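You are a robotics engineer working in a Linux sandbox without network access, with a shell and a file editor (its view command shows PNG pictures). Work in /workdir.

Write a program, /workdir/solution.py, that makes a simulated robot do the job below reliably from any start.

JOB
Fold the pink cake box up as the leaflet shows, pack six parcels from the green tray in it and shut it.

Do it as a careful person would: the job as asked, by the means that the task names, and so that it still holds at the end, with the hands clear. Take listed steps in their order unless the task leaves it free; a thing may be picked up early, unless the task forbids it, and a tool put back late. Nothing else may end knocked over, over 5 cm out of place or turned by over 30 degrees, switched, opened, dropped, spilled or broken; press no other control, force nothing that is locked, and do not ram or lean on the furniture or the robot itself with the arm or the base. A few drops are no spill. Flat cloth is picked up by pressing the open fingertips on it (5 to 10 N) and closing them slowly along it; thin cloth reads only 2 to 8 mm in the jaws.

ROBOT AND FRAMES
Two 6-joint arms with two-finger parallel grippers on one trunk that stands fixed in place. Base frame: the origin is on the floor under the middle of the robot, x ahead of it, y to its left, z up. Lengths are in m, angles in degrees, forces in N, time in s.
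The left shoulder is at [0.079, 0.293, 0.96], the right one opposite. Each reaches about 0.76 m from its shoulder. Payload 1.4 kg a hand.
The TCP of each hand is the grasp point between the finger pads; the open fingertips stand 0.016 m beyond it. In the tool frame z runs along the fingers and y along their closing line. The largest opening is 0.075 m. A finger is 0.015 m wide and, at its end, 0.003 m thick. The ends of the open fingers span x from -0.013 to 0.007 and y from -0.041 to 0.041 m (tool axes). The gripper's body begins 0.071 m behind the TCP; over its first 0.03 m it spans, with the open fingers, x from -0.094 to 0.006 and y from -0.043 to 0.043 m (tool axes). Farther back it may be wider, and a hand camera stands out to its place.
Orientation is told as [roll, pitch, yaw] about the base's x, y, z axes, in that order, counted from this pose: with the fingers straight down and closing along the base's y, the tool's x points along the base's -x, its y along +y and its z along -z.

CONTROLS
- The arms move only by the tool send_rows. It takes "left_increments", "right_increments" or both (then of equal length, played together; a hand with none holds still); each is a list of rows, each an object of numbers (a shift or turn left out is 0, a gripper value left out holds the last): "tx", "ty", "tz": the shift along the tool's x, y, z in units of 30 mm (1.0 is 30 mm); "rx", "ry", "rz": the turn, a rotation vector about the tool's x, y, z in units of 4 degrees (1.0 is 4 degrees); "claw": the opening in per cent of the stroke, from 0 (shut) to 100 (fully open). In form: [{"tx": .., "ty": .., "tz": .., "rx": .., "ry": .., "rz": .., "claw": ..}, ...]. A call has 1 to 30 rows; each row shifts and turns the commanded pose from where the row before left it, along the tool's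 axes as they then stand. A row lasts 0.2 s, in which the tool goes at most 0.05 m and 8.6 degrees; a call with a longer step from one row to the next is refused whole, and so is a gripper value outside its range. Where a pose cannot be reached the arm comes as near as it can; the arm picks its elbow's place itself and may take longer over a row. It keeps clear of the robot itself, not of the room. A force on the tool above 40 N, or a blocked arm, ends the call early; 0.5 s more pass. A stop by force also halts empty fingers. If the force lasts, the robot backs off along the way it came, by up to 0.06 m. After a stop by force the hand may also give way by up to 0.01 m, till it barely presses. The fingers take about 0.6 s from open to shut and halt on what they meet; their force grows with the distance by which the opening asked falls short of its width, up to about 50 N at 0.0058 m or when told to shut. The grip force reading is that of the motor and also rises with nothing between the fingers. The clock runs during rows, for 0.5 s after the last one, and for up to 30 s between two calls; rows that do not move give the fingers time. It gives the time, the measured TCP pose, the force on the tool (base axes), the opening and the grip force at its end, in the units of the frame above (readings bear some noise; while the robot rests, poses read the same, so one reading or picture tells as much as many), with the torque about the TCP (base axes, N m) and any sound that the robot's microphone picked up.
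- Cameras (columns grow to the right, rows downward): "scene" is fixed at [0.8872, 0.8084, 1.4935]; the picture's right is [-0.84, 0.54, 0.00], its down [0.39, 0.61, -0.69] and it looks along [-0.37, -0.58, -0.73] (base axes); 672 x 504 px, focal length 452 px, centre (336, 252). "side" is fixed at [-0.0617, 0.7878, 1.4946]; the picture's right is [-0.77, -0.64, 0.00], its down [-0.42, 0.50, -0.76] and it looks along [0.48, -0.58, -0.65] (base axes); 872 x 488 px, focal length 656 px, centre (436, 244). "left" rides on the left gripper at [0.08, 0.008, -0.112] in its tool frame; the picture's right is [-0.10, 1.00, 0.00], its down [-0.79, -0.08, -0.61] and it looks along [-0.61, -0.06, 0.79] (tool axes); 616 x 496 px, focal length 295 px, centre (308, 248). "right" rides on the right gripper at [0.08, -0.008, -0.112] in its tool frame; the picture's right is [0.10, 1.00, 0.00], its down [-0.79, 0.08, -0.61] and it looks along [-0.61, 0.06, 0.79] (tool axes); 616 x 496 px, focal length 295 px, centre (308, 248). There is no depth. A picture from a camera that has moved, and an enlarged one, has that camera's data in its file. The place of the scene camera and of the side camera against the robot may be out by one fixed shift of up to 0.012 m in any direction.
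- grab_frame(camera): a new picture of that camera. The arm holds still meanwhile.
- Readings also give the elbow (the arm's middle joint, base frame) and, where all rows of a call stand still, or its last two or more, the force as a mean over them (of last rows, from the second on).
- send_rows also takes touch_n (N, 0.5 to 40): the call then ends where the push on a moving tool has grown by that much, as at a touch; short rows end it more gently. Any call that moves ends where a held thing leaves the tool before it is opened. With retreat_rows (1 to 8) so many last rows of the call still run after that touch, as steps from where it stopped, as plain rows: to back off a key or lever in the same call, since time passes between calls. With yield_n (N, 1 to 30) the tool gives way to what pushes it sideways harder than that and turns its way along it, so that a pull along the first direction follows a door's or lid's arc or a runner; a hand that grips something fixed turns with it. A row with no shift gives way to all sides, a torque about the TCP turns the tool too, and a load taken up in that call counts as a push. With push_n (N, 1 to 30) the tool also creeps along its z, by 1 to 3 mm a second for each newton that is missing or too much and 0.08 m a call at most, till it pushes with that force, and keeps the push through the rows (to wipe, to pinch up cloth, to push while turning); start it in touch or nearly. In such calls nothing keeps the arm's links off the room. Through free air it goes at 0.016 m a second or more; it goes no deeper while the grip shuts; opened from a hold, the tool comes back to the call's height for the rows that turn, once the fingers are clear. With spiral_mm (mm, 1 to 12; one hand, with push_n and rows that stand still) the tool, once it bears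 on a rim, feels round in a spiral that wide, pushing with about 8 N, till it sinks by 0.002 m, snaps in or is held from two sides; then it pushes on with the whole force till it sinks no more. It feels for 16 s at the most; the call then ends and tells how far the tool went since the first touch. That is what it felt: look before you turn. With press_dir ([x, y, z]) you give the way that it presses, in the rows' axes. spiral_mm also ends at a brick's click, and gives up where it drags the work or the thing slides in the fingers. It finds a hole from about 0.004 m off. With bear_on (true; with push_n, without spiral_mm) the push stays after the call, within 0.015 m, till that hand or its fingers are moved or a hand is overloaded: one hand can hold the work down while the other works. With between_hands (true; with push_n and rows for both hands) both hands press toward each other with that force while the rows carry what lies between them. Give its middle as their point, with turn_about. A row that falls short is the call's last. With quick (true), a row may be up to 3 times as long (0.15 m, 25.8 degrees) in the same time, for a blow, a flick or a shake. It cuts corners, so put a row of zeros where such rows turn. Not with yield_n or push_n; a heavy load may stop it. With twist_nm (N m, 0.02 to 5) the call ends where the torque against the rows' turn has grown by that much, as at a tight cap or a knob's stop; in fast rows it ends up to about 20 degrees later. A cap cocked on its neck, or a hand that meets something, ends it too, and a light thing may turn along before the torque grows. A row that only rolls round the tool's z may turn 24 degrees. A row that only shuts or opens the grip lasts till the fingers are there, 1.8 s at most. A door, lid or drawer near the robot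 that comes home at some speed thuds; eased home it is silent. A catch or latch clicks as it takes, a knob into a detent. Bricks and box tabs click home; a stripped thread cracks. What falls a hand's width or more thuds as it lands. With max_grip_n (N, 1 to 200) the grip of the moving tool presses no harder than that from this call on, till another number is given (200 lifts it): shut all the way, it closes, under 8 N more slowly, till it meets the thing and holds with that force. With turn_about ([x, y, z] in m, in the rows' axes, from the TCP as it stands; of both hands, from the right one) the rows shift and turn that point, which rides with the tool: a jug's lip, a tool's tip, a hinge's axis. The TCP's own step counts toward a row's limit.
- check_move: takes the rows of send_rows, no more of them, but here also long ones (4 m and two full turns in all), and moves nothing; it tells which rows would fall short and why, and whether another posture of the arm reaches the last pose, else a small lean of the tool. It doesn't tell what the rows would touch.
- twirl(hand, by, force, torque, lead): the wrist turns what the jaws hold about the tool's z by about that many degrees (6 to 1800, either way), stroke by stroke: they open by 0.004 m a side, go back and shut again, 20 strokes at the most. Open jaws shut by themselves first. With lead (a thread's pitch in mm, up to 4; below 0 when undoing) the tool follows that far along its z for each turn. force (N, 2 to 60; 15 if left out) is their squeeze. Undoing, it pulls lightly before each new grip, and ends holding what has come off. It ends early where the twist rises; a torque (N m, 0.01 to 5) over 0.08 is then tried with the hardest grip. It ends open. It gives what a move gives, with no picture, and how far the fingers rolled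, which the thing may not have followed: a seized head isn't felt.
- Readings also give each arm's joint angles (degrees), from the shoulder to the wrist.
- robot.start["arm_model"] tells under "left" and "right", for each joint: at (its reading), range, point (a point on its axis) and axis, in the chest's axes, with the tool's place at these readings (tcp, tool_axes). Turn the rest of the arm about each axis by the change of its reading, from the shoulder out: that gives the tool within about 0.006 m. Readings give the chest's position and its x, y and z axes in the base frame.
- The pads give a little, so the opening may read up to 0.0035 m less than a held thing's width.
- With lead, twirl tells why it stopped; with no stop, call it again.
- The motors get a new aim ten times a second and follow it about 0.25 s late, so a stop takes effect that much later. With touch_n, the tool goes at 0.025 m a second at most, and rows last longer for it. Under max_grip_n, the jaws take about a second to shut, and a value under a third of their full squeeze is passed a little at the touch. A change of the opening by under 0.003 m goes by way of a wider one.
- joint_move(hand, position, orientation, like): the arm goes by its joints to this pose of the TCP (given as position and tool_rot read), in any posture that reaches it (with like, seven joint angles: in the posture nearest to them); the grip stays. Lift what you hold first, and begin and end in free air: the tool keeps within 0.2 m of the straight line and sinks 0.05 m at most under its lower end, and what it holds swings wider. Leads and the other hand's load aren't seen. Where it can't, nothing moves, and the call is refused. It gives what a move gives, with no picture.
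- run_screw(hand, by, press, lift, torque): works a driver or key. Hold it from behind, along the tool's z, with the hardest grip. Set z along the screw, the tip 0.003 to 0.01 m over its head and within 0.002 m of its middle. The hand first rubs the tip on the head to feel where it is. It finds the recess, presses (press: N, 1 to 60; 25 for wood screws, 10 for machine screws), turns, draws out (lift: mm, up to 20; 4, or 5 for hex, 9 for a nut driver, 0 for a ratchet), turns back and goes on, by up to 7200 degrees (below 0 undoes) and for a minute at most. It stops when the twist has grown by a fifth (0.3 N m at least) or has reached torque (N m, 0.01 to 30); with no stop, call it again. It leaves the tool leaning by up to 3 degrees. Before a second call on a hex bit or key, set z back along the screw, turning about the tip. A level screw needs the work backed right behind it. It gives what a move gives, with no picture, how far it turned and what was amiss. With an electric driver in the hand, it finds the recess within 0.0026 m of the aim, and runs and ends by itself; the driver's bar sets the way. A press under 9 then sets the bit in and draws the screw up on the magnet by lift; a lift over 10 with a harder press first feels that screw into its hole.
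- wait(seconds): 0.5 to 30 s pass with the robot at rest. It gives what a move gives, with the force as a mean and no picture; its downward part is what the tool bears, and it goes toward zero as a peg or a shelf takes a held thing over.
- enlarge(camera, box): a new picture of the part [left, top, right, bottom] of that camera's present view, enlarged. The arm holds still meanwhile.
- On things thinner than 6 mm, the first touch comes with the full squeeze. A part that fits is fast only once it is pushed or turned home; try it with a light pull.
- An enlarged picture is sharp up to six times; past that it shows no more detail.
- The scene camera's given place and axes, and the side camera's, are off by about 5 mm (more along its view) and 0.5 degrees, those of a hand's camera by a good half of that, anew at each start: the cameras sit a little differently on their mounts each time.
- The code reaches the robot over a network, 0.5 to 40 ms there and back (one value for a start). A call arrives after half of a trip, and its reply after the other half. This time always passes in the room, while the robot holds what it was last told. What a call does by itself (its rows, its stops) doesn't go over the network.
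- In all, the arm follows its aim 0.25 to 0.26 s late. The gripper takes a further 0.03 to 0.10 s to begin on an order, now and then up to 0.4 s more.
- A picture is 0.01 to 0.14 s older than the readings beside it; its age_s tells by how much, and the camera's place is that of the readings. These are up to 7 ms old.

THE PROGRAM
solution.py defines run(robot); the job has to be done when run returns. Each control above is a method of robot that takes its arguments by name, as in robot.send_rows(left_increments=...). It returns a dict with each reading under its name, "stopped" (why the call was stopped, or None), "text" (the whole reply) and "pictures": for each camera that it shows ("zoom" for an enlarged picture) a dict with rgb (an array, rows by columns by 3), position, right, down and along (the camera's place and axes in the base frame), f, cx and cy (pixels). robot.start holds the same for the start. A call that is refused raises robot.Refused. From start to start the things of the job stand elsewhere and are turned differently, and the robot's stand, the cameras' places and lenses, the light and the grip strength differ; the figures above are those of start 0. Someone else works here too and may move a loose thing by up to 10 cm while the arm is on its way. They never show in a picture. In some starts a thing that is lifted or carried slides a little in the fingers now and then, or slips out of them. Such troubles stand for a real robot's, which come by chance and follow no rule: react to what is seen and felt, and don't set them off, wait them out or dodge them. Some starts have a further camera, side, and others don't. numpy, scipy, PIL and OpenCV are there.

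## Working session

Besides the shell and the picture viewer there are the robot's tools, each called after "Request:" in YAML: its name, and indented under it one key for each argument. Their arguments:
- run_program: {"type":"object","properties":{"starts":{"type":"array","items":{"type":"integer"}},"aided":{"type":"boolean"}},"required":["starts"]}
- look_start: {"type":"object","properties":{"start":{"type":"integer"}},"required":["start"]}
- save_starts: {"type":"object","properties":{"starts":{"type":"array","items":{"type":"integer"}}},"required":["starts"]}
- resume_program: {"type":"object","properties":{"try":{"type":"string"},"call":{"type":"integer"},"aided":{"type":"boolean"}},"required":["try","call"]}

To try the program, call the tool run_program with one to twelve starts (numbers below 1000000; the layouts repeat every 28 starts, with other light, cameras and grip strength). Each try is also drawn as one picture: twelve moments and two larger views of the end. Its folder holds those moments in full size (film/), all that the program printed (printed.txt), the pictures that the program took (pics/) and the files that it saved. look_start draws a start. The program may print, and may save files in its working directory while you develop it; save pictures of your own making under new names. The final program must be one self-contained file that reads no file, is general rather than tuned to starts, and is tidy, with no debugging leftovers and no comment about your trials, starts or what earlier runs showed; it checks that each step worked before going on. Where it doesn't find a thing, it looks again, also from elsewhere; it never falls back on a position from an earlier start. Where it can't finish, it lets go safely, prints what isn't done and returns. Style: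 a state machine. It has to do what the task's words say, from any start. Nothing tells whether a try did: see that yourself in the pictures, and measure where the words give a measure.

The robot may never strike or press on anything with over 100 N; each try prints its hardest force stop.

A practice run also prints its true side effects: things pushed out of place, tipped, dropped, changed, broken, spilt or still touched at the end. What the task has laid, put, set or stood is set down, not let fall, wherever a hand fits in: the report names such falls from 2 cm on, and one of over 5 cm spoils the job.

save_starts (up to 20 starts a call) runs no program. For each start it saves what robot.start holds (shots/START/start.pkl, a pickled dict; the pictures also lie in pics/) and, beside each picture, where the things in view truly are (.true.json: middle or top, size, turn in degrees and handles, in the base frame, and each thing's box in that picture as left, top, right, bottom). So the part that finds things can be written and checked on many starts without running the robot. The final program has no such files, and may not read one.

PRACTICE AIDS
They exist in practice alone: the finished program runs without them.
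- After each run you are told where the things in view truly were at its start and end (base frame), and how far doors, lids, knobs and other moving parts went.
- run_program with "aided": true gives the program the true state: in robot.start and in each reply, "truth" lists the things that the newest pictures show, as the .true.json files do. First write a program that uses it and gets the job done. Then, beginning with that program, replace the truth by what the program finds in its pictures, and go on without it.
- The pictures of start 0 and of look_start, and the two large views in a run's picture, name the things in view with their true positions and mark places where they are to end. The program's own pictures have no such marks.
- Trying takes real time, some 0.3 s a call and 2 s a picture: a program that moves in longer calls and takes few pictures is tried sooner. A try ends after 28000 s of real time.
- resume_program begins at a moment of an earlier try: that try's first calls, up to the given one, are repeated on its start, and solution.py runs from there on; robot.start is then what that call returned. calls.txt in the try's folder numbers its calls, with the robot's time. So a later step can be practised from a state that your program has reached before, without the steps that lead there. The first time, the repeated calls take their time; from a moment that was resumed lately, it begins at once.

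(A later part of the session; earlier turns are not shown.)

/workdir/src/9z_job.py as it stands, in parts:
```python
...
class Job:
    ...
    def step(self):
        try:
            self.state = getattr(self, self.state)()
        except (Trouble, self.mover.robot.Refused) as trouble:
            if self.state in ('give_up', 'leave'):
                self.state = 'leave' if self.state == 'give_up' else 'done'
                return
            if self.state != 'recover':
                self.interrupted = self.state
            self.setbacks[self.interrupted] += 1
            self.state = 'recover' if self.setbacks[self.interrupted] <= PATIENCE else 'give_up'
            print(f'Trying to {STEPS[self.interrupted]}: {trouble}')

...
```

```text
truly, at the start (base frame, m): pink cake box middle [0.436, 0.223, 0.721], turned 6.0 degrees; parcel middle [0.427, -0.186, 0.733], turned -153.0 degrees; pink cake box inside top [0.436, 0.224, 0.723], turned 6.0 degrees; parcel middle [0.398, -0.114, 0.733], turned -162.0 degrees; parcel middle [0.515, -0.151, 0.733], turned -160.0 degrees; parcel middle [0.544, -0.224, 0.733], turned -156.0 degrees; parcel middle [0.456, -0.259, 0.733], turned -161.0 degrees; parcel middle [0.486, -0.079, 0.733], turned -155.0 degrees; pink cake box left front ear middle [0.33, 0.098, 0.721], turned to -0.0 degrees (shut 90.0, open 0.0); pink cake box left side middle [0.318, 0.21, 0.721], turned to 0.0 degrees (shut 90.0, open 0.0); pink cake box inner wall middle [0.454, 0.057, 0.721], turned to -0.0 degrees (shut 90.0, open 0.0); pink cake box wall top middle [0.451, 0.084, 0.721], turned to -0.0 degrees (shut 90.0, open 0.0); pink cake box front wall middle [0.448, 0.112, 0.721], turned to -0.0 degrees (shut 90.0, open 0.0); pink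 cake box left back ear middle [0.306, 0.32, 0.721], turned to 0.0 degrees (shut 90.0, open 0.0); green tray middle [0.471, -0.169, 0.726], turned -158.0 degrees; pink cake box right front ear middle [0.567, 0.124, 0.721], turned to -0.0 degrees (shut 90.0, open 0.0)
truly, at the end (base frame, m): pink cake box middle [0.412, 0.224, 0.721], turned -8.0 degrees; parcel middle [0.468, 0.258, 0.732], turned -98.0 degrees; pink cake box inside top [0.412, 0.226, 0.723], turned -8.0 degrees; parcel middle [0.366, 0.275, 0.732], turned 82.0 degrees; parcel middle [0.418, 0.265, 0.732], turned -99.0 degrees; parcel middle [0.458, 0.188, 0.732], turned 81.0 degrees; parcel middle [0.357, 0.203, 0.732], turned -99.0 degrees; parcel middle [0.409, 0.196, 0.732], turned 82.0 degrees; pink cake box left back ear middle [0.357, 0.316, 0.746], turned to 89.8 degrees (shut 90.0, open 0.0); pink cake box back wall middle [0.424, 0.311, 0.746], turned to 87.8 degrees (shut 90.0, open 0.0); pink cake box left lid wing middle [0.324, 0.241, 0.748], turned to 92.4 degrees (shut 90.0, open 0.0); pink cake box left side middle [0.318, 0.238, 0.746], turned to 89.6 degrees (shut 90.0, open 0.0); pink cake box lid middle [0.413, 0.231, 0.767], turned to 94.5 degrees (shut 90.0, open 0.0); pink cake box right back ear middle [0.49, 0.297, 0.746], turned to 89.8 degrees (shut 90.0, open 0.0); pink cake box left front ear middle [0.335, 0.151, 0.746], turned to 89.6 degrees (shut 90.0, open 0.0); pink cake box wall top middle [0.4, 0.142, 0.771], turned to 90.1 degrees (shut 90.0, open 0.0)
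truly, parts that move: pink cake box left front ear turns from 90 (shut) to 0 (open) degrees: -0 at the start, -12.4 to 155.8 on the way, 89.6 at the end; pink cake box left side turns from 90 (shut) to 0 (open) degrees: 0 at the start, 0 to 142 on the way, 89.6 at the end; pink cake box inner wall turns from 90 (shut) to 0 (open) degrees: -0 at the start, -0 to 110.6 on the way, 89.1 at the end; pink cake box wall top turns from 90 (shut) to 0 (open) degrees: -0 at the start, -0.3 to 98.6 on the way, 90.1 at the end; pink cake box front wall turns from 90 (shut) to 0 (open) degrees: -0 at the start, -1.5 to 90.6 on the way, 89.4 at the end; pink cake box left back ear turns from 90 (shut) to 0 (open) degrees: 0 at the start, -12.7 to 155.5 on the way, 89.8 at the end; pink cake box right front ear turns from 90 (shut) to 0 (open) degrees: -0 at the start, -28.4 to 156.2 on the way, 89.6 at the end; pink cake box back wall turns from 90 (shut) to 0 (open) degrees: -0 at the start, -0.4 to 90.5 on the way, 87.8 at the end
902 END done t=1547 {'put': 2, 'count': 1}

start 137: the program ran to its end; ended at 1385 s after 783 calls; force stops 0; side effects: none; picture: runs/076_start137/film.png
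truly, at the start (base frame, m): pink cake box middle [0.396, 0.288, 0.721], turned 9.0 degrees; parcel middle [0.287, 0.005, 0.733], turned 0.0 degrees; pink cake box inside top [0.396, 0.29, 0.723], turned 9.0 degrees; parcel middle [0.378, -0.076, 0.733], turned 3.0 degrees; parcel middle [0.282, -0.151, 0.733], turned 1.0 degrees; parcel middle [0.381, 0.002, 0.733], turned -5.0 degrees; parcel middle [0.284, -0.073, 0.733], turned -4.0 degrees; parcel middle [0.376, -0.154, 0.733], turned -6.0 degrees; green tray middle [0.331, -0.074, 0.726], turned -2.0 degrees; pink cake box left front ear middle [0.296, 0.158, 0.721], turned to -0.0 degrees (shut 90.0, open 0.0); pink cake box left side middle [0.278, 0.27, 0.721], turned to 0.0 degrees (shut 90.0, open 0.0); pink cake box front wall middle [0.413, 0.178, 0.721], turned to -0.0 degrees (shut 90.0, open 0.0); pink cake box wall top middle [0.417, 0.151, 0.721], turned to -0.0 degrees (shut 90.0, open 0.0); pink cake box inner wall middle [0.422, 0.124, 0.721], turned to -0.0 degrees (shut 90.0, open 0.0); pink cake box left back ear middle [0.261, 0.379, 0.721], turned to 0.0 degrees (shut 90.0, open 0.0); pink cake box right front ear middle [0.531, 0.195, 0.721], turned to -0.0 degrees (shut 90.0, open 0.0)
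truly, at the end (base frame, m): pink cake box middle [0.396, 0.222, 0.721], turned -8.0 degrees; parcel middle [0.454, 0.255, 0.732], turned -98.0 degrees; pink cake box inside top [0.396, 0.224, 0.723], turned -8.0 degrees; parcel middle [0.352, 0.279, 0.732], turned 82.0 degrees; parcel middle [0.404, 0.261, 0.732], turned 81.0 degrees; parcel middle [0.445, 0.185, 0.732], turned 82.0 degrees; parcel middle [0.345, 0.21, 0.732], turned -98.0 degrees; parcel middle [0.392, 0.19, 0.732], turned -98.0 degrees; pink cake box left back ear middle [0.342, 0.314, 0.746], turned to 89.5 degrees (shut 90.0, open 0.0); pink cake box back wall middle [0.409, 0.309, 0.746], turned to 87.9 degrees (shut 90.0, open 0.0); pink cake box left lid wing middle [0.309, 0.239, 0.748], turned to 92.4 degrees (shut 90.0, open 0.0); pink cake box left side middle [0.303, 0.236, 0.746], turned to 89.8 degrees (shut 90.0, open 0.0); pink cake box lid middle [0.397, 0.229, 0.767], turned to 94.4 degrees (shut 90.0, open 0.0); pink cake box right back ear middle [0.475, 0.295, 0.746], turned to 89.4 degrees (shut 90.0, open 0.0); pink cake box left front ear middle [0.32, 0.149, 0.746], turned to 89.6 degrees (shut 90.0, open 0.0); pink cake box wall top middle [0.384, 0.139, 0.771], turned to 81.1 degrees (shut 90.0, open 0.0)
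truly, parts that move: pink cake box left front ear turns from 90 (shut) to 0 (open) degrees: -0 at the start, -31.6 to 156.1 on the way, 89.6 at the end; pink cake box left side turns from 90 (shut) to 0 (open) degrees: 0 at the start, 0 to 149.3 on the way, 89.8 at the end; pink cake box front wall turns from 90 (shut) to 0 (open) degrees: -0 at the start, -1.4 to 90.6 on the way, 89.5 at the end; pink cake box wall top turns from 90 (shut) to 0 (open) degrees: -0 at the start, -0.3 to 98.5 on the way, 81.1 at the end; pink cake box inner wall turns from 90 (shut) to 0 (open) degrees: -0 at the start, -0.1 to 108.9 on the way, 98 at the end; pink cake box left back ear turns from 90 (shut) to 0 (open) degrees: 0 at the start, -32.1 to 155.2 on the way, 89.5 at the end; pink cake box right front ear turns from 90 (shut) to 0 (open) degrees: -0 at the start, -28.3 to 155.3 on the way, 89.6 at the end; pink cake box back wall turns from 90 (shut) to 0 (open) degrees: -0 at the start, -1.2 to 90.5 on the way, 87.9 at the end
781 END done t=1385 {'ears': 1, 'lid_flaps': 1, 'put': 1, 'take': 1}

start 116: the program ran to its end; ended at 1691 s after 958 calls; force stops 0; side effects: none; picture: runs/076_start116/film.png
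truly, at the start (base frame, m): pink cake box middle [0.453, 0.014, 0.721], turned -5.0 degrees; parcel middle [0.469, -0.346, 0.733], turned 95.0 degrees; pink cake box inside top [0.453, 0.016, 0.723], turned -5.0 degrees; parcel middle [0.38, -0.262, 0.733], turned 94.0 degrees; parcel middle [0.534, -0.243, 0.733], turned 93.0 degrees; parcel middle [0.546, -0.336, 0.733], turned 100.0 degrees; parcel middle [0.457, -0.252, 0.733], turned 102.0 degrees; parcel middle [0.392, -0.355, 0.733], turned 99.0 degrees; pink cake box left side middle [0.334, 0.025, 0.721], turned to 0.0 degrees (shut 90.0, open 0.0); pink cake box left front ear middle [0.324, -0.087, 0.721], turned to -0.0 degrees (shut 90.0, open 0.0); green tray middle [0.463, -0.299, 0.726], turned 97.0 degrees; pink cake box left back ear middle [0.344, 0.135, 0.721], turned to 0.0 degrees (shut 90.0, open 0.0); pink cake box front wall middle [0.443, -0.096, 0.721], turned to -0.0 degrees (shut 90.0, open 0.0); pink cake box wall top middle [0.44, -0.124, 0.721], turned to -0.0 degrees (shut 90.0, open 0.0); pink cake box inner wall middle [0.438, -0.152, 0.721], turned to -0.0 degrees (shut 90.0, open 0.0); pink cake box back wall middle [0.462, 0.125, 0.721], turned to -0.0 degrees (shut 90.0, open 0.0)
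truly, at the end (base frame, m): pink cake box middle [0.401, 0.228, 0.721], turned -9.0 degrees; parcel middle [0.459, 0.26, 0.732], turned -99.0 degrees; pink cake box inside top [0.401, 0.23, 0.723], turned -9.0 degrees; parcel middle [0.357, 0.277, 0.732], turned -99.0 degrees; parcel middle [0.407, 0.268, 0.732], turned 81.0 degrees; parcel middle [0.448, 0.192, 0.732], turned 81.0 degrees; parcel middle [0.345, 0.205, 0.732], turned -99.0 degrees; parcel middle [0.398, 0.2, 0.732], turned 81.0 degrees; pink cake box left back ear middle [0.348, 0.321, 0.746], turned to 89.4 degrees (shut 90.0, open 0.0); pink cake box back wall middle [0.415, 0.314, 0.746], turned to 87.6 degrees (shut 90.0, open 0.0); pink cake box left lid wing middle [0.314, 0.246, 0.748], turned to 91.8 degrees (shut 90.0, open 0.0); pink cake box left side middle [0.308, 0.242, 0.746], turned to 89.6 degrees (shut 90.0, open 0.0); pink cake box lid middle [0.402, 0.235, 0.767], turned to 94.7 degrees (shut 90.0, open 0.0); green tray middle [0.463, -0.299, 0.726], turned 97.0 degrees; pink cake box right back ear middle [0.48, 0.3, 0.746], turned to 89.8 degrees (shut 90.0, open 0.0); pink cake box left front ear middle [0.324, 0.155, 0.746], turned to 89.6 degrees (shut 90.0, open 0.0)
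truly, parts that move: pink cake box left side turns from 90 (shut) to 0 (open) degrees: 0 at the start, 0 to 147.2 on the way, 89.6 at the end; pink cake box left front ear turns from 90 (shut) to 0 (open) degrees: -0 at the start, -25.8 to 156.1 on the way, 89.6 at the end; pink cake box left back ear turns from 90 (shut) to 0 (open) degrees: 0 at the start, -26.2 to 155.5 on the way, 89.4 at the end; pink cake box front wall turns from 90 (shut) to 0 (open) degrees: -0 at the start, -1.9 to 90.5 on the way, 89.5 at the end; pink cake box wall top turns from 90 (shut) to 0 (open) degrees: -0 at the start, -0.3 to 97.6 on the way, 79.9 at the end; pink cake box inner wall turns from 90 (shut) to 0 (open) degrees: -0 at the start, -0 to 110.3 on the way, 99.2 at the end; pink cake box back wall turns from 90 (shut) to 0 (open) degrees: -0 at the start, -0.4 to 90.5 on the way, 87.6 at the end; pink cake box left lid wing turns from 90 (shut) to 0 (open) degrees: 0 at the start, 0 to 157 on the way, 91.8 at the end
958 END done t=1691 {'put': 2, 'take': 1, 'count': 1}

start 117: the program ran to its end; ended at 1860 s after 1076 calls; force stops 1, the hardest at 40 N; side effects: none; picture: runs/076_start117/film.png
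truly, at the start (base frame, m): pink cake box middle [0.504, 0.245, 0.721], turned 14.0 degrees; parcel middle [0.542, -0.203, 0.733], turned -20.0 degrees; pink cake box inside top [0.503, 0.246, 0.723], turned 14.0 degrees; parcel middle [0.564, -0.128, 0.733], turned -11.0 degrees; parcel middle [0.474, -0.102, 0.733], turned -18.0 degrees; parcel middle [0.452, -0.176, 0.733], turned -13.0 degrees; parcel middle [0.495, -0.027, 0.733], turned -14.0 degrees; parcel middle [0.586, -0.053, 0.733], turned -19.0 degrees; pink cake box left front ear middle [0.416, 0.107, 0.721], turned to -0.0 degrees (shut 90.0, open 0.0); pink cake box left side middle [0.388, 0.216, 0.721], turned to 0.0 degrees (shut 90.0, open 0.0); green tray middle [0.519, -0.115, 0.726], turned -16.0 degrees; pink cake box left back ear middle [0.361, 0.323, 0.721], turned to 0.0 degrees (shut 90.0, open 0.0); pink cake box front wall middle [0.531, 0.137, 0.721], turned to -0.0 degrees (shut 90.0, open 0.0); pink cake box wall top middle [0.538, 0.11, 0.721], turned to -0.0 degrees (shut 90.0, open 0.0); pink cake box inner wall middle [0.544, 0.083, 0.721], turned to -0.0 degrees (shut 90.0, open 0.0); pink cake box back wall middle [0.477, 0.353, 0.721], turned to -0.0 degrees (shut 90.0, open 0.0)
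truly, at the end (base frame, m): pink cake box middle [0.407, 0.221, 0.721], turned -7.0 degrees; parcel middle [0.466, 0.255, 0.732], turned 83.0 degrees; pink cake box inside top [0.407, 0.223, 0.723], turned -7.0 degrees; parcel middle [0.359, 0.266, 0.732], turned 83.0 degrees; parcel middle [0.413, 0.262, 0.732], turned 83.0 degrees; parcel middle [0.46, 0.186, 0.732], turned -97.0 degrees; parcel middle [0.351, 0.198, 0.732], turned -97.0 degrees; parcel middle [0.403, 0.193, 0.732], turned -97.0 degrees; pink cake box left back ear middle [0.35, 0.313, 0.746], turned to 89.4 degrees (shut 90.0, open 0.0); pink cake box back wall middle [0.417, 0.308, 0.746], turned to 87.6 degrees (shut 90.0, open 0.0); pink cake box left lid wing middle [0.319, 0.237, 0.749], turned to 92.2 degrees (shut 90.0, open 0.0); pink cake box left side middle [0.313, 0.233, 0.746], turned to 89.6 degrees (shut 90.0, open 0.0); pink cake box lid middle [0.407, 0.228, 0.768], turned to 94.4 degrees (shut 90.0, open 0.0); pink cake box right back ear middle [0.483, 0.296, 0.746], turned to 89.6 degrees (shut 90.0, open 0.0); pink cake box left front ear middle [0.331, 0.147, 0.746], turned to 89.6 degrees (shut 90.0, open 0.0); pink cake box wall top middle [0.396, 0.139, 0.771], turned to 84.7 degrees (shut 90.0, open 0.0)
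truly, parts that move: pink cake box left front ear turns from 90 (shut) to 0 (open) degrees: -0 at the start, -7.2 to 155.6 on the way, 89.6 at the end; pink cake box left side turns from 90 (shut) to 0 (open) degrees: 0 at the start, 0 to 139.6 on the way, 89.6 at the end; pink cake box left back ear turns from 90 (shut) to 0 (open) degrees: 0 at the start, -7.4 to 155.7 on the way, 89.4 at the end; pink cake box front wall turns from 90 (shut) to 0 (open) degrees: -0 at the start, -2.5 to 90.6 on the way, 89.4 at the end; pink cake box wall top turns from 90 (shut) to 0 (open) degrees: -0 at the start, -0.3 to 97.8 on the way, 84.7 at the end; pink cake box inner wall turns from 90 (shut) to 0 (open) degrees: -0 at the start, -0.7 to 109.5 on the way, 94.5 at the end; pink cake box back wall turns from 90 (shut) to 0 (open) degrees: -0 at the start, -0.5 to 90.5 on the way, 87.6 at the end; pink cake box left lid wing turns from 90 (shut) to 0 (open) degrees: 0 at the start, 0 to 156.8 on the way, 92.2 at the end
1076 END done t=1860 {'lid_flaps': 1, 'put': 2, 'count': 2}

start 112: the program ran to its end; ended at 2182 s after 1202 calls; force stops 0; side effects: none; picture: runs/076_start112/film.png
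truly, at the start (base frame, m): pink cake box middle [0.498, 0.286, 0.721], turned -14.0 degrees; parcel middle [0.421, -0.111, 0.733], turned -44.0 degrees; pink cake box inside top [0.498, 0.288, 0.723], turned -14.0 degrees; parcel middle [0.491, -0.174, 0.733], turned -37.0 degrees; parcel middle [0.44, -0.232, 0.733], turned -46.0 degrees; parcel middle [0.543, -0.115, 0.733], turned -45.0 degrees; parcel middle [0.473, -0.053, 0.733], turned -40.0 degrees; parcel middle [0.369, -0.17, 0.733], turned -39.0 degrees; pink cake box left front ear middle [0.355, 0.205, 0.721], turned to -0.0 degrees (shut 90.0, open 0.0); pink cake box inner wall middle [0.458, 0.124, 0.721], turned to -0.0 degrees (shut 90.0, open 0.0); pink cake box wall top middle [0.464, 0.151, 0.721], turned to -0.0 degrees (shut 90.0, open 0.0); pink cake box front wall middle [0.471, 0.178, 0.721], turned to -0.0 degrees (shut 90.0, open 0.0); pink cake box left side middle [0.382, 0.315, 0.721], turned to 0.0 degrees (shut 90.0, open 0.0); pink cake box right front ear middle [0.586, 0.148, 0.721], turned to -0.0 degrees (shut 90.0, open 0.0); green tray middle [0.456, -0.143, 0.726], turned -42.0 degrees; pink cake box left back ear middle [0.409, 0.422, 0.721], turned to 0.0 degrees (shut 90.0, open 0.0)
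truly, at the end (base frame, m): pink cake box middle [0.401, 0.215, 0.721], turned -6.0 degrees; parcel middle [0.462, 0.254, 0.732], turned 81.0 degrees; pink cake box inside top [0.401, 0.217, 0.723], turned -6.0 degrees; parcel middle [0.449, 0.193, 0.743], turned -114.0 degrees; parcel middle [0.353, 0.264, 0.732], turned 84.0 degrees; parcel middle [0.405, 0.256, 0.732], turned 83.0 degrees; parcel middle [0.451, 0.172, 0.756], turned -99.0 degrees; parcel middle [0.343, 0.182, 0.741], turned -97.0 degrees; pink cake box left lid wing middle [0.332, 0.4, 0.824], turned to 92.0 degrees (shut 90.0, open 0.0); pink cake box lid flap middle [0.428, 0.455, 0.88], turned to 65.8 degrees (shut 90.0, open 0.0); pink cake box lid middle [0.422, 0.4, 0.807], turned to -0.1 degrees (shut 90.0, open 0.0); pink cake box left back ear middle [0.344, 0.306, 0.746], turned to 88.9 degrees (shut 90.0, open 0.0); pink cake box right lid wing middle [0.507, 0.38, 0.823], turned to 99.3 degrees (shut 90.0, open 0.0); pink cake box back wall middle [0.413, 0.32, 0.738], turned to 41.0 degrees (shut 90.0, open 0.0); pink cake box left side middle [0.307, 0.226, 0.746], turned to 89.4 degrees (shut 90.0, open 0.0); pink cake box right back ear middle [0.477, 0.291, 0.746], turned to 90.0 degrees (shut 90.0, open 0.0)
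truly, parts that move: pink cake box left front ear turns from 90 (shut) to 0 (open) degrees: -0 at the start, -22.6 to 156.2 on the way, 89.6 at the end; pink cake box inner wall turns from 90 (shut) to 0 (open) degrees: -0 at the start, -0 to 110 on the way, 90.2 at the end; pink cake box wall top turns from 90 (shut) to 0 (open) degrees: -0 at the start, -0.4 to 98.6 on the way, 89 at the end; pink cake box front wall turns from 90 (shut) to 0 (open) degrees: -0 at the start, -0.7 to 90.6 on the way, 89.4 at the end; pink cake box left side turns from 90 (shut) to 0 (open) degrees: 0 at the start, 0 to 146.1 on the way, 89.4 at the end; pink cake box right front ear turns from 90 (shut) to 0 (open) degrees: -0 at the start, -45.8 to 156 on the way, 89.6 at the end; pink cake box left back ear turns from 90 (shut) to 0 (open) degrees: 0 at the start, -22.9 to 155.5 on the way, 88.9 at the end; pink cake box back wall turns from 90 (shut) to 0 (open) degrees: -0 at the start, -0.5 to 41.2 on the way, 41 at the end
1199 END done t=2182 {'ears': 1, 'put': 3, 'count': 1, 'take': 9}

start 120: the program ran to its end; ended at 1505 s after 869 calls; force stops 0; side effects: none; picture: runs/076_start120/film.png
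truly, at the start (base frame, m): pink cake box middle [0.491, 0.158, 0.721], turned 8.0 degrees; parcel middle [0.644, -0.219, 0.733], turned 70.0 degrees; pink cake box inside top [0.491, 0.16, 0.723], turned 8.0 degrees; parcel middle [0.494, -0.176, 0.733], turned 71.0 degrees; parcel middle [0.569, -0.198, 0.733], turned 79.0 degrees; parcel middle [0.543, -0.288, 0.733], turned 72.0 degrees; parcel middle [0.468, -0.267, 0.733], turned 76.0 degrees; parcel middle [0.618, -0.309, 0.733], turned 77.0 degrees; pink cake box left front ear middle [0.389, 0.03, 0.721], turned to -0.0 degrees (shut 90.0, open 0.0); pink cake box left side middle [0.373, 0.141, 0.721], turned to 0.0 degrees (shut 90.0, open 0.0); pink cake box left back ear middle [0.358, 0.251, 0.721], turned to 0.0 degrees (shut 90.0, open 0.0); pink cake box front wall middle [0.507, 0.048, 0.721], turned to -0.0 degrees (shut 90.0, open 0.0); pink cake box wall top middle [0.511, 0.02, 0.721], turned to -0.0 degrees (shut 90.0, open 0.0); pink cake box inner wall middle [0.514, -0.007, 0.721], turned to -0.0 degrees (shut 90.0, open 0.0); pink cake box back wall middle [0.476, 0.268, 0.721], turned to -0.0 degrees (shut 90.0, open 0.0); pink cake box left lid wing middle [0.353, 0.361, 0.721], turned to 0.0 degrees (shut 90.0, open 0.0)
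truly, at the end (base frame, m): pink cake box middle [0.438, 0.232, 0.721], turned -15.0 degrees; parcel middle [0.499, 0.26, 0.732], turned 75.0 degrees; pink cake box inside top [0.438, 0.234, 0.723], turned -15.0 degrees; parcel middle [0.395, 0.285, 0.732], turned -105.0 degrees; parcel middle [0.448, 0.271, 0.732], turned 75.0 degrees; parcel middle [0.379, 0.219, 0.732], turned -105.0 degrees; parcel middle [0.43, 0.203, 0.732], turned -106.0 degrees; pink cake box left back ear middle [0.394, 0.33, 0.746], turned to 89.4 degrees (shut 90.0, open 0.0); pink cake box left lid wing middle [0.353, 0.259, 0.749], turned to 94.2 degrees (shut 90.0, open 0.0); pink cake box left side middle [0.346, 0.257, 0.746], turned to 89.5 degrees (shut 90.0, open 0.0); pink cake box back wall middle [0.46, 0.317, 0.746], turned to 87.6 degrees (shut 90.0, open 0.0); pink cake box lid middle [0.439, 0.239, 0.768], turned to 94.1 degrees (shut 90.0, open 0.0); pink cake box left front ear middle [0.353, 0.169, 0.746], turned to 89.6 degrees (shut 90.0, open 0.0); pink cake box right back ear middle [0.524, 0.295, 0.746], turned to 89.8 degrees (shut 90.0, open 0.0); pink cake box wall top middle [0.416, 0.152, 0.771], turned to 80.5 degrees (shut 90.0, open 0.0); pink cake box lid flap middle [0.418, 0.16, 0.745], turned to 85.7 degrees (shut 90.0, open 0.0)
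truly, parts that move: pink cake box left front ear turns from 90 (shut) to 0 (open) degrees: -0 at the start, -10.4 to 155.6 on the way, 89.6 at the end; pink cake box left side turns from 90 (shut) to 0 (open) degrees: 0 at the start, 0 to 139.5 on the way, 89.5 at the end; pink cake box left back ear turns from 90 (shut) to 0 (open) degrees: 0 at the start, -10.1 to 155 on the way, 89.4 at the end; pink cake box front wall turns from 90 (shut) to 0 (open) degrees: -0 at the start, -1.6 to 90.6 on the way, 89.5 at the end; pink cake box wall top turns from 90 (shut) to 0 (open) degrees: -0 at the start, -0.3 to 98.6 on the way, 80.5 at the end; pink cake box inner wall turns from 90 (shut) to 0 (open) degrees: -0 at the start, -0 to 102.2 on the way, 98.5 at the end; pink cake box back wall turns from 90 (shut) to 0 (open) degrees: -0 at the start, -0.4 to 90.5 on the way, 87.6 at the end; pink cake box left lid wing turns from 90 (shut) to 0 (open) degrees: 0 at the start, 0 to 158.5 on the way, 94.2 at the end
869 END done t=1505 {'lid_flaps': 1, 'put': 2}

start 138: the program ran to its end; ended at 1916 s after 1085 calls; force stops 0; side effects: none; picture: runs/076_start138/film.png
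truly, at the start (base frame, m): pink cake box middle [0.505, 0.315, 0.721], turned -27.0 degrees; parcel middle [0.527, -0.012, 0.733], turned 173.0 degrees; pink cake box inside top [0.506, 0.317, 0.723], turned -27.0 degrees; parcel middle [0.502, -0.165, 0.733], turned 172.0 degrees; parcel middle [0.435, 0.004, 0.733], turned 166.0 degrees; parcel middle [0.409, -0.15, 0.733], turned 167.0 degrees; parcel middle [0.515, -0.089, 0.733], turned 168.0 degrees; parcel middle [0.422, -0.073, 0.733], turned 175.0 degrees; pink cake box left front ear middle [0.349, 0.268, 0.721], turned to -0.0 degrees (shut 90.0, open 0.0); pink cake box inner wall middle [0.431, 0.166, 0.721], turned to -0.0 degrees (shut 90.0, open 0.0); pink cake box wall top middle [0.443, 0.191, 0.721], turned to -0.0 degrees (shut 90.0, open 0.0); pink cake box front wall middle [0.456, 0.216, 0.721], turned to -0.0 degrees (shut 90.0, open 0.0); pink cake box left side middle [0.399, 0.368, 0.721], turned to 0.0 degrees (shut 90.0, open 0.0); pink cake box right front ear middle [0.561, 0.161, 0.721], turned to -0.0 degrees (shut 90.0, open 0.0); pink cake box left back ear middle [0.448, 0.467, 0.721], turned to 0.0 degrees (shut 90.0, open 0.0); pink cake box right side middle [0.612, 0.262, 0.721], turned to 0.0 degrees (shut 90.0, open 0.0)
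truly, at the end (base frame, m): pink cake box middle [0.419, 0.214, 0.721], turned -11.0 degrees; parcel middle [0.481, 0.246, 0.732], turned 80.0 degrees; pink cake box inside top [0.42, 0.216, 0.723], turned -11.0 degrees; parcel middle [0.38, 0.267, 0.732], turned 76.0 degrees; parcel middle [0.43, 0.259, 0.732], turned -100.0 degrees; parcel middle [0.467, 0.173, 0.732], turned -101.0 degrees; parcel middle [0.364, 0.188, 0.732], turned 80.0 degrees; parcel middle [0.413, 0.177, 0.732], turned 79.0 degrees; pink cake box left back ear middle [0.369, 0.309, 0.746], turned to 89.4 degrees (shut 90.0, open 0.0); pink cake box left lid wing middle [0.333, 0.235, 0.749], turned to 94.9 degrees (shut 90.0, open 0.0); pink cake box back wall middle [0.436, 0.3, 0.746], turned to 87.9 degrees (shut 90.0, open 0.0); pink cake box left side middle [0.326, 0.232, 0.746], turned to 89.5 degrees (shut 90.0, open 0.0); pink cake box lid middle [0.421, 0.221, 0.768], turned to 93.8 degrees (shut 90.0, open 0.0); pink cake box right back ear middle [0.501, 0.283, 0.746], turned to 90.2 degrees (shut 90.0, open 0.0); pink cake box left front ear middle [0.339, 0.144, 0.746], turned to 89.6 degrees (shut 90.0, open 0.0); pink cake box wall top middle [0.403, 0.132, 0.771], turned to 80.7 degrees (shut 90.0, open 0.0)
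truly, parts that move: pink cake box left front ear turns from 90 (shut) to 0 (open) degrees: -0 at the start, -19 to 156.1 on the way, 89.6 at the end; pink cake box inner wall turns from 90 (shut) to 0 (open) degrees: -0 at the start, -0.1 to 109.5 on the way, 98.4 at the end; pink cake box wall top turns from 90 (shut) to 0 (open) degrees: -0 at the start, -0.4 to 98.6 on the way, 80.7 at the end; pink cake box front wall turns from 90 (shut) to 0 (open) degrees: -0 at the start, -1 to 90.7 on the way, 89.5 at the end; pink cake box left side turns from 90 (shut) to 0 (open) degrees: 0 at the start, 0 to 144.7 on the way, 89.5 at the end; pink cake box right front ear turns from 90 (shut) to 0 (open) degrees: -0 at the start, -27.8 to 156.4 on the way, 89.6 at the end; pink cake box left back ear turns from 90 (shut) to 0 (open) degrees: 0 at the start, -19.3 to 155.6 on the way, 89.4 at the end; pink cake box right side turns from 90 (shut) to 0 (open) degrees: 0 at the start, 0 to 148.3 on the way, 88.7 at the end
1085 END done t=1916 {'put': 4, 'count': 3}

start 115: the program ran to its end; ended at 1528 s after 864 calls; force stops 0; side effects: none; picture: runs/076_start115/film.png
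truly, at the start (base frame, m): pink cake box middle [0.398, 0.195, 0.721], turned 12.0 degrees; parcel middle [0.353, -0.242, 0.733], turned 111.0 degrees; pink cake box inside top [0.397, 0.197, 0.723], turned 12.0 degrees; parcel middle [0.501, -0.192, 0.733], turned 112.0 degrees; parcel middle [0.471, -0.103, 0.733], turned 105.0 degrees; parcel middle [0.427, -0.217, 0.733], turned 107.0 degrees; parcel middle [0.323, -0.153, 0.733], turned 106.0 degrees; parcel middle [0.397, -0.128, 0.733], turned 114.0 degrees; green tray middle [0.412, -0.172, 0.726], turned 109.0 degrees; pink cake box left front ear middle [0.304, 0.06, 0.721], turned to -0.0 degrees (shut 90.0, open 0.0); pink cake box left side middle [0.281, 0.17, 0.721], turned to 0.0 degrees (shut 90.0, open 0.0); pink cake box inner wall middle [0.432, 0.032, 0.721], turned to -0.0 degrees (shut 90.0, open 0.0); pink cake box wall top middle [0.426, 0.059, 0.721], turned to -0.0 degrees (shut 90.0, open 0.0); pink cake box front wall middle [0.421, 0.086, 0.721], turned to -0.0 degrees (shut 90.0, open 0.0); pink cake box left back ear middle [0.258, 0.279, 0.721], turned to 0.0 degrees (shut 90.0, open 0.0); pink cake box back wall middle [0.374, 0.304, 0.721], turned to -0.0 degrees (shut 90.0, open 0.0)
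truly, at the end (base frame, m): pink cake box middle [0.422, 0.228, 0.721], turned -13.0 degrees; parcel middle [0.485, 0.262, 0.732], turned 77.0 degrees; pink cake box inside top [0.423, 0.23, 0.723], turned -13.0 degrees; parcel middle [0.38, 0.28, 0.732], turned -102.0 degrees; parcel middle [0.432, 0.268, 0.732], turned 78.0 degrees; parcel middle [0.469, 0.191, 0.732], turned 78.0 degrees; parcel middle [0.365, 0.21, 0.732], turned 78.0 degrees; parcel middle [0.416, 0.2, 0.732], turned 77.0 degrees; pink cake box left back ear middle [0.375, 0.325, 0.746], turned to 89.4 degrees (shut 90.0, open 0.0); pink cake box left lid wing middle [0.336, 0.252, 0.75], turned to 91.9 degrees (shut 90.0, open 0.0); pink cake box left side middle [0.33, 0.249, 0.746], turned to 89.5 degrees (shut 90.0, open 0.0); pink cake box back wall middle [0.442, 0.314, 0.746], turned to 87.5 degrees (shut 90.0, open 0.0); pink cake box lid middle [0.424, 0.235, 0.769], turned to 93.7 degrees (shut 90.0, open 0.0); pink cake box right back ear middle [0.506, 0.295, 0.746], turned to 89.4 degrees (shut 90.0, open 0.0); pink cake box left front ear middle [0.34, 0.161, 0.746], turned to 89.6 degrees (shut 90.0, open 0.0); pink cake box wall top middle [0.404, 0.147, 0.771], turned to 80.4 degrees (shut 90.0, open 0.0)
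truly, parts that move: pink cake box left front ear turns from 90 (shut) to 0 (open) degrees: -0 at the start, -32.4 to 156 on the way, 89.6 at the end; pink cake box left side turns from 90 (shut) to 0 (open) degrees: 0 at the start, 0 to 149.5 on the way, 89.5 at the end; pink cake box inner wall turns from 90 (shut) to 0 (open) degrees: -0 at the start, -0 to 110.3 on the way, 98.6 at the end; pink cake box wall top turns from 90 (shut) to 0 (open) degrees: -0 at the start, -0.2 to 98.5 on the way, 80.4 at the end; pink cake box front wall turns from 90 (shut) to 0 (open) degrees: -0 at the start, -1.9 to 90.6 on the way, 89.5 at the end; pink cake box left back ear turns from 90 (shut) to 0 (open) degrees: 0 at the start, -32.9 to 155.5 on the way, 89.4 at the end; pink cake box back wall turns from 90 (shut) to 0 (open) degrees: -0 at the start, -0.3 to 90.5 on the way, 87.5 at the end; pink cake box right side turns from 90 (shut) to 0 (open) degrees: 0 at the start, 0 to 148.4 on the way, 88.7 at the end
864 END done t=1528 {'put': 2, 'count': 1}

start 125: the program ran to its end; ended at 178 s after 115 calls; force stops 0; side effects: none; picture: runs/076_start125/film.png
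truly, at the start (base frame, m): pink cake box middle [0.495, 0.188, 0.721], turned 33.0 degrees; parcel middle [0.588, -0.098, 0.733], turned 17.0 degrees; pink cake box inside top [0.494, 0.189, 0.723], turned 33.0 degrees; parcel middle [0.615, -0.171, 0.733], turned 25.0 degrees; parcel middle [0.5, -0.131, 0.733], turned 22.0 degrees; parcel middle [0.554, -0.277, 0.733], turned 23.0 degrees; parcel middle [0.527, -0.204, 0.733], turned 18.0 degrees; parcel middle [0.642, -0.245, 0.733], turned 16.0 degrees; pink cake box left side middle [0.395, 0.123, 0.721], turned to 0.0 degrees (shut 90.0, open 0.0); pink cake box left back ear middle [0.335, 0.216, 0.721], turned to 0.0 degrees (shut 90.0, open 0.0); pink cake box left front ear middle [0.456, 0.029, 0.721], turned to -0.0 degrees (shut 90.0, open 0.0); pink cake box back wall middle [0.435, 0.281, 0.721], turned to -0.0 degrees (shut 90.0, open 0.0); pink cake box left lid wing middle [0.284, 0.314, 0.721], turned to 0.0 degrees (shut 90.0, open 0.0); pink cake box front wall middle [0.555, 0.094, 0.721], turned to -0.0 degrees (shut 90.0, open 0.0); pink cake box wall top middle [0.57, 0.071, 0.721], turned to -0.0 degrees (shut 90.0, open 0.0); pink cake box inner wall middle [0.585, 0.048, 0.721], turned to -0.0 degrees (shut 90.0, open 0.0)
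truly, at the end (base frame, m): pink cake box middle [0.431, 0.215, 0.721], turned 35.0 degrees; parcel middle [0.588, -0.098, 0.733], turned 17.0 degrees; pink cake box inside top [0.43, 0.217, 0.723], turned 35.0 degrees; parcel middle [0.615, -0.171, 0.733], turned 25.0 degrees; parcel middle [0.5, -0.131, 0.733], turned 22.0 degrees; parcel middle [0.554, -0.277, 0.733], turned 23.0 degrees; parcel middle [0.527, -0.204, 0.733], turned 18.0 degrees; parcel middle [0.642, -0.245, 0.733], turned 16.0 degrees; pink cake box lid middle [0.307, 0.394, 0.722], turned to -0.1 degrees (shut 90.0, open 0.0); pink cake box lid flap middle [0.249, 0.477, 0.721], turned to 0.0 degrees (shut 90.0, open 0.0); pink cake box left lid wing middle [0.216, 0.334, 0.722], turned to 0.0 degrees (shut 90.0, open 0.0); pink cake box right lid wing middle [0.394, 0.459, 0.722], turned to 0.0 degrees (shut 90.0, open 0.0); pink cake box back wall middle [0.368, 0.307, 0.722], turned to 0.0 degrees (shut 90.0, open 0.0); pink cake box left back ear middle [0.277, 0.243, 0.74], turned to 0.2 degrees (shut 90.0, open 0.0); pink cake box right back ear middle [0.465, 0.374, 0.722], turned to 0.3 degrees (shut 90.0, open 0.0); pink cake box left side middle [0.34, 0.152, 0.74], turned to 48.4 degrees (shut 90.0, open 0.0)
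truly, parts that move: pink cake box left side turns from 90 (shut) to 0 (open) degrees: 0 at the start, 0 to 87.8 on the way, 48.4 at the end; pink cake box left back ear turns from 90 (shut) to 0 (open) degrees: 0 at the start, 0 to 0.2 on the way, 0.2 at the end; pink cake box left front ear turns from 90 (shut) to 0 (open) degrees: -0 at the start, -0 to -0 on the way, -0 at the end; pink cake box back wall turns from 90 (shut) to 0 (open) degrees: -0 at the start, -0 to 0.2 on the way, 0 at the end; pink cake box left lid wing turns from 90 (shut) to 0 (open) degrees: 0 at the start, 0 to 0 on the way, 0 at the end; pink cake box front wall turns from 90 (shut) to 0 (open) degrees: -0 at the start, -0 to 0.4 on the way, 0.4 at the end; pink cake box wall top turns from 90 (shut) to 0 (open) degrees: -0 at the start, -0 to -0 on the way, -0 at the end; pink cake box inner wall turns from 90 (shut) to 0 (open) degrees: -0 at the start, -0 to -0 on the way, -0 at the end
115 END done t=178 {'near_side': 9}
```

```bash
cd /workdir; for d in runs/076_start*; do echo "== $d"; grep "!!\|OUT OF\|STOP\|DROP\|RIGHT" $d/log.txt | sed 's/Trying to //' | cut -c1-150 | awk '{k=$0; sub(/^[0-9]+ /,"",k); if(k!=p) print; else printf "."; p=k}'; done
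```

```text
== runs/076_start112
137 STOP nip<raise_side<far_side stopped in row 11 (left hand): the held thing left the tool; the comma
163 OUT OF REACH travel<pin<crease_wall<raise_side<far_si
205 OUT OF REACH travel<pin<turn_ear<ears
220 OUT OF REACH travel<park<turn_ear<ears
.221 !! fold the ears in: the right hand was stopped on its way (the arm did not follow)
347 STOP roll_front<latch stopped in row 3 (left hand): the held thing left the tool; the comman
623 DROP [ 20. -81.   0.]
629 !! pack the parcels: a parcel slipped
664 !! pack the parcels: a parcel does not lie flat
668 RIGHT right 0.075 [  -6. -413.   21.] [ 0.02 -0.02 -1.  ] [ 0.  0. -1.] [([0.428, 0.168, 0.755], 90)]
731 !! pack the parcels: a parcel is not where it was
869 DROP [ -32. -102.    0.]
876 !! pack the parcels: a parcel slipped
919 STOP travel<put_parcel<put_parcel<put stopped in row 9 (left hand): the held thing left the tool; the comman
919 !! pack the parcels: the left hand was stopped on its way (stopped in row 9 (left hand): the held thing left the tool; the commanded pose is now t
972 !! pack the parcels: no parcel can be taken
.......1198 !! Not done: pack the parcels, shut the lid
== runs/076_start115
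124 STOP nip<raise_side<far_side stopped in row 11 (left hand): the held thing left the tool; the comma
279 STOP roll_front<latch stopped in row 3 (left hand): the held thing left the tool; the comman
285 OUT OF REACH travel<begin<press_rim<latch
321 STOP nip<fold_flap<lid_flaps stopped in row 10 (left hand): the held thing left the tool; the comma
524 DROP [   8. -104.    0.]
530 !! pack the parcels: a parcel slipped
564 !! pack the parcels: a parcel does not lie flat
567 RIGHT left 0.062 [  10. -131.   54.] [ 0.11  0.25 -0.96] [ 0.41  0.41 -0.82] [([0.406, 0.103, 0.752], 90)]
726 DROP [ -6. -85.   0.]
733 !! pack the parcels: a parcel slipped
== runs/076_start116
134 STOP nip<raise_side<far_side stopped in row 11 (left hand): the held thing left the tool; the comma
302 STOP roll_front<latch stopped in row 3 (left hand): the held thing left the tool; the comman
303 STOP roll_front<latch stopped in row 4 (left hand): the held thing left the tool; the comman
566 DROP [   3. -105.    0.]
572 !! pack the parcels: a parcel slipped
670 STOP lift_parcel<take_parcel<take stopped in row 4 (right hand): the held thing left the tool; the comma
670 !! pack the parcels: a parcel was missed or slipped
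771 DROP [   4. -106.    0.]
778 !! pack the parcels: a parcel slipped
813 !! pack the parcels: a parcel does not lie flat
816 RIGHT left 0.062 [ -30. -132.   42.] [ 0.38  0.35 -0.86] [-0.   -0.34 -0.94] [([0.355, 0.111, 0.752], 90)]
== runs/076_start117
60 STOP nip<raise_side<near_side stopped in row 10 (left hand): the held thing left the tool; the comma
74 STOP nip<raise_side<near_side stopped in row 3 (left hand): the force on the tool passed its limit a
226 OUT OF REACH travel<park<crease_wall<raise_side<far_s
256 OUT OF REACH pin<turn_ear<ears
362 STOP roll_front<latch stopped in row 3 (right hand): the held thing left the tool; the comma
363 STOP roll_front<latch stopped in row 4 (right hand): the held thing left the tool; the comma
375 STOP roll_front<latch stopped in row 3 (left hand): the held thing left the tool; the comman
510 !! fold the lid's flaps: the box has moved
686 DROP [ 40. -74.   0.]
692 !! pack the parcels: a parcel slipped
726 !! pack the parcels: a parcel does not lie flat
729 RIGHT left 0.062 [ 41. -27.  26.] [ 0.25 -0.06 -0.97] [ 0.  0. -1.] [([0.444, 0.192, 0.742], 162)]
889 DROP [ -28. -108.    0.]
896 !! pack the parcels: a parcel slipped
930 !! pack the parcels: a parcel does not lie flat
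933 RIGHT left 0.062 [ -28. -109.   48.] [ 0.    0.26 -0.97] [ 0.41  0.41 -0.82] [([0.363, 0.118, 0.753], 64)]
== runs/076_start119
111 STOP nip<raise_side<far_side stopped in row 11 (left hand): the held thing left the tool; the comma
161 OUT OF REACH travel<pin<turn_ear<ears
166 OUT OF REACH pin<turn_ear<ears
176 OUT OF REACH unpin<turn_ear<ears
178 OUT OF REACH travel<park<turn_ear<ears
.181 !! fold the ears in: the right hand was stopped on its way (the arm did not follow)
291 STOP roll_front<latch stopped in row 3 (left hand): the held thing left the tool; the comman
511 DROP [ -6. -76.   0.]
517 !! pack the parcels: a parcel slipped
611 STOP lift_parcel<take_parcel<take stopped in row 4 (left hand): the held thing left the tool; the comman
611 !! pack the parcels: a parcel was missed or slipped
694 DROP [ 28. -89.   0.]
701 !! pack the parcels: a parcel slipped
738 !! pack the parcels: a parcel is not where it was
.......1009 !! Not done: pack the parcels, shut the lid
== runs/076_start120
120 STOP nip<raise_side<far_side stopped in row 11 (left hand): the held thing left the tool; the comma
286 STOP roll_front<latch stopped in row 3 (left hand): the held thing left the tool; the comman
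.326 !! fold the lid's flaps: the left hand cannot reach [0.55 0.46 0.82]
382 STOP nip<fold_flap<lid_flaps stopped in row 8 (left hand): the held thing left the tool; the comman
412 STOP nip<fold_flap<lid_flaps stopped in row 11 (left hand): the held thing left the tool; the comma
573 DROP [-18. -99.   0.]
579 !! pack the parcels: a parcel slipped
729 DROP [ -2. -73.   0.]
736 !! pack the parcels: a parcel slipped
== runs/076_start125
82 !! fold the side walls: the near wall is out of reach
........114 !! Not done: fold the side walls, fold the ears in, fold the front wall, lock the inner wall, fold the lid's flaps, fold the back wall, pack the p
== runs/076_start135
46 STOP nip<raise_side<near_side stopped in row 21 (left hand): the force on the tool passed its limit 
67 !! fold the side walls: the near wall is out of reach
........99 !! Not done: fold the side walls, fold the ears in, fold the front wall, lock the inner wall, fold the lid's flaps, fold the back wall, pack the pa
== runs/076_start136
60 STOP nip<raise_side<near_side stopped in row 9 (left hand): the held thing left the tool; the comman
134 STOP nip<raise_side<far_side stopped in row 10 (left hand): the held thing left the tool; the comma
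162 STOP nip<raise_side<far_side stopped in row 4 (left hand): the force on the tool passed its limit a
181 !! fold the side walls: the far wall is lower than it seemed
371 STOP roll_front<latch stopped in row 3 (left hand): the held thing left the tool; the comman
455 STOP nip<fold_flap<lid_flaps stopped in row 1 (left hand): the held thing left the tool; the comman
483 STOP nip<fold_flap<lid_flaps stopped in row 11 (left hand): the held thing left the tool; the comma
664 DROP [-22. -85.   0.]
670 !! pack the parcels: a parcel slipped
704 !! pack the parcels: a parcel does not lie flat
707 RIGHT left 0.075 [ -68. -111.   32.] [-0.    0.26 -0.97] [-0.   -0.57 -0.82] [([0.335, 0.133, 0.738], 90)]
856 DROP [  17. -104.    0.]
863 !! pack the parcels: a parcel slipped
897 !! pack the parcels: a parcel does not lie flat
900 RIGHT left 0.062 [  19. -110.   40.] [ 0.31  0.43 -0.85] [ 0.34  0.   -0.94] [([0.423, 0.122, 0.753], 65)]
907 STOP travel<right_parcel<right_parcel<lay_fla stopped in row 19 (left hand): the held thing left the tool; the comma
907 !! pack the parcels: the left hand was stopped on its way (stopped in row 19 (left hand): the held thing left the tool; the commanded pose is now 
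== runs/076_start137
180 OUT OF REACH travel<pin<turn_ear<ears
185 OUT OF REACH pin<turn_ear<ears
195 OUT OF REACH unpin<turn_ear<ears
197 OUT OF REACH travel<park<turn_ear<ears
.199 !! fold the ears in: the right hand was stopped on its way (the arm did not follow)
324 STOP roll_front<latch stopped in row 3 (left hand): the held thing left the tool; the comman
396 !! fold the lid's flaps: the box has moved
555 DROP [-14. -89.   0.]
561 !! pack the parcels: a parcel slipped
598 !! pack the parcels: a parcel is not where it was
692 DROP [ 41. -68.   0.]
== runs/076_start138
556 DROP [ 31. -81.   0.]
562 !! pack the parcels: a parcel slipped
596 !! pack the parcels: a parcel does not lie flat
599 RIGHT left 0.062 [  29. -119.   55.] [ 0.12  0.25 -0.96] [ 0.41  0.41 -0.82] [([0.428, 0.108, 0.752], 90)]
690 !! pack the parcels: a parcel slipped
724 !! pack the parcels: a parcel does not lie flat
727 RIGHT left 0.045 [   8. -146.   36.] [ 0.12 -0.07 -0.99] [ 0.54  0.54 -0.64] [([0.4, 0.075, 0.748], 98)]
817 DROP [ -42. -106.    0.]
824 !! pack the parcels: a parcel slipped
858 !! pack the parcels: a parcel does not lie flat
861 RIGHT left 0.062 [ -41. -113.   38.] [ 0.14  0.48 -0.87] [ 0.34  0.   -0.94] [([0.36, 0.118, 0.753], 63)]
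932 STOP travel<put_parcel<put_parcel<put stopped in row 1 (right hand): the held thing left the tool; the comma
932 !! pack the parcels: the right hand was stopped on its way (stopped in row 1 (right hand): the held thing left the tool; the commanded pose is now
== runs/076_start139
59 STOP nip<raise_side<near_side stopped in row 10 (left hand): the held thing left the tool; the comma
135 STOP nip<raise_side<far_side stopped in row 11 (left hand): the held thing left the tool; the comma
326 STOP press_rim<latch stopped in row 1 (left hand): the held thing left the tool; the comman
565 DROP [-17. -97.   0.]
571 !! pack the parcels: a parcel slipped
717 DROP [ 25. -89.   0.]
724 !! pack the parcels: a parcel slipped
759 !! pack the parcels: a parcel does not lie flat
762 RIGHT left 0.062 [  23. -106.   68.] [ 0.14  0.02 -0.99] [ 0.41 -0.41 -0.82] [([0.421, 0.116, 0.752], 90)]
```

```bash
cd /workdir; grep -v "see s" runs/076_start135/log.txt | sed -n 12,34p | cut -c1-140;  grep -v "see s" runs/076_start125/log.txt | sed -n 12,34p | cut -c1-140
```

```text
34   see l pin 0.96/130  d [ 1 -1  0] e [1 3 1]
39   see l drag_blank 0.23,0.96/192  d [-1  0 -6] e [0 0 0]
42   see l nip 0.78,0.78/88  d [-1 -1  0] e [0 0 0]
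46 STOP nip<raise_side<near_side stopped in row 21 (left hand): the force on the tool passed its limit 
52   see l look_across 0.96/182  d [1 3 0] e [-1  2  1] nea=20(20)
56   see l nip 0.98/142  d [ 0 -2  0] e [0 0 1] nea=19(20)
66   see l look_across 0.70,0.92/155  d [10 12  2] e [-1  2  1] nea=1(36)
67 !! Trying to fold the side walls: the near wall is out of reach
67 STATE recover t=108 [451 267  34] nea=36
70   see l find_box 0.98/371  d [-1 -1  0] e [-1  1  0] nea=39(36)
71 STATE near_side t=115 [451 268  34] nea=36
71 !! Trying to fold the side walls: the near wall is out of reach
71 STATE recover t=115 [451 268  34] nea=36
74   see l find_box 0.98/374  d [0 0 0] e [0 3 1] nea=39(36)
75 STATE near_side t=119 [451 268  34] nea=36
75 !! Trying to fold the side walls: the near wall is out of reach
75 STATE recover t=119 [451 268  34] nea=36
78   see l find_box 0.98/374  d [0 0 0] e [0 2 1] nea=39(36)
79 STATE near_side t=122 [451 268  34] nea=36
79 !! Trying to fold the side walls: the near wall is out of reach
79 STATE recover t=122 [451 268  34] nea=36
82   see l find_box 0.99/374  d [0 0 0] e [0 3 1] nea=38(36)
83 STATE near_side t=126 [451 268  34] nea=36
33   see l pin 0.98/127  d [0 0 0] e [0 9 0]
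38   see l drag_blank 0.98/238  d [-2 -2 -3] e [-1  6  0]
41   see l nip 0.81,0.75/98  d [ 3 -2  0] e [2 4 1]
49   see l look_across 0.98/182  d [-1  3  0] e [-1  5  1] nea=18(17)
53   see l nip 0.99/132  d [ 1 -3  0] e [0 4 1] nea=18(17)
64   see l look_across 0.55,0.87/138  d [13 14  2] e [-1  5  0] nea=2(27)
68   see l nip 0.84,0.82/93  d [ 1 -1  0] e [1 6 0] nea=29(27)
71   see l nip 0.99/142  d [-1  1  0] e [0 7 0] nea=28(27)
81   see l look_across 0.54,0.85/130  d [12 10  2] e [0 7 0] nea=53(48)
82 !! Trying to fold the side walls: the near wall is out of reach
82 STATE recover t=135 [431 223  36] nea=48
85   see l find_box 0.99/356  d [ 0 -1  0] e [0 7 0] nea=51(48)
86 STATE near_side t=142 [431 223  36] nea=48
86 !! Trying to fold the side walls: the near wall is out of reach
86 STATE recover t=142 [431 223  36] nea=48
89   see l find_box 0.99/360  d [0 0 0] e [0 8 1] nea=51(48)
90 STATE near_side t=146 [431 223  36] nea=48
90 !! Trying to fold the side walls: the near wall is out of reach
90 STATE recover t=146 [431 223  36] nea=48
93   see l find_box 1.00/363  d [0 0 0] e [0 8 1] nea=51(48)
94 STATE near_side t=150 [431 223  36] nea=48
94 !! Trying to fold the side walls: the near wall is out of reach
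94 STATE recover t=150 [431 223  36] nea=48
```

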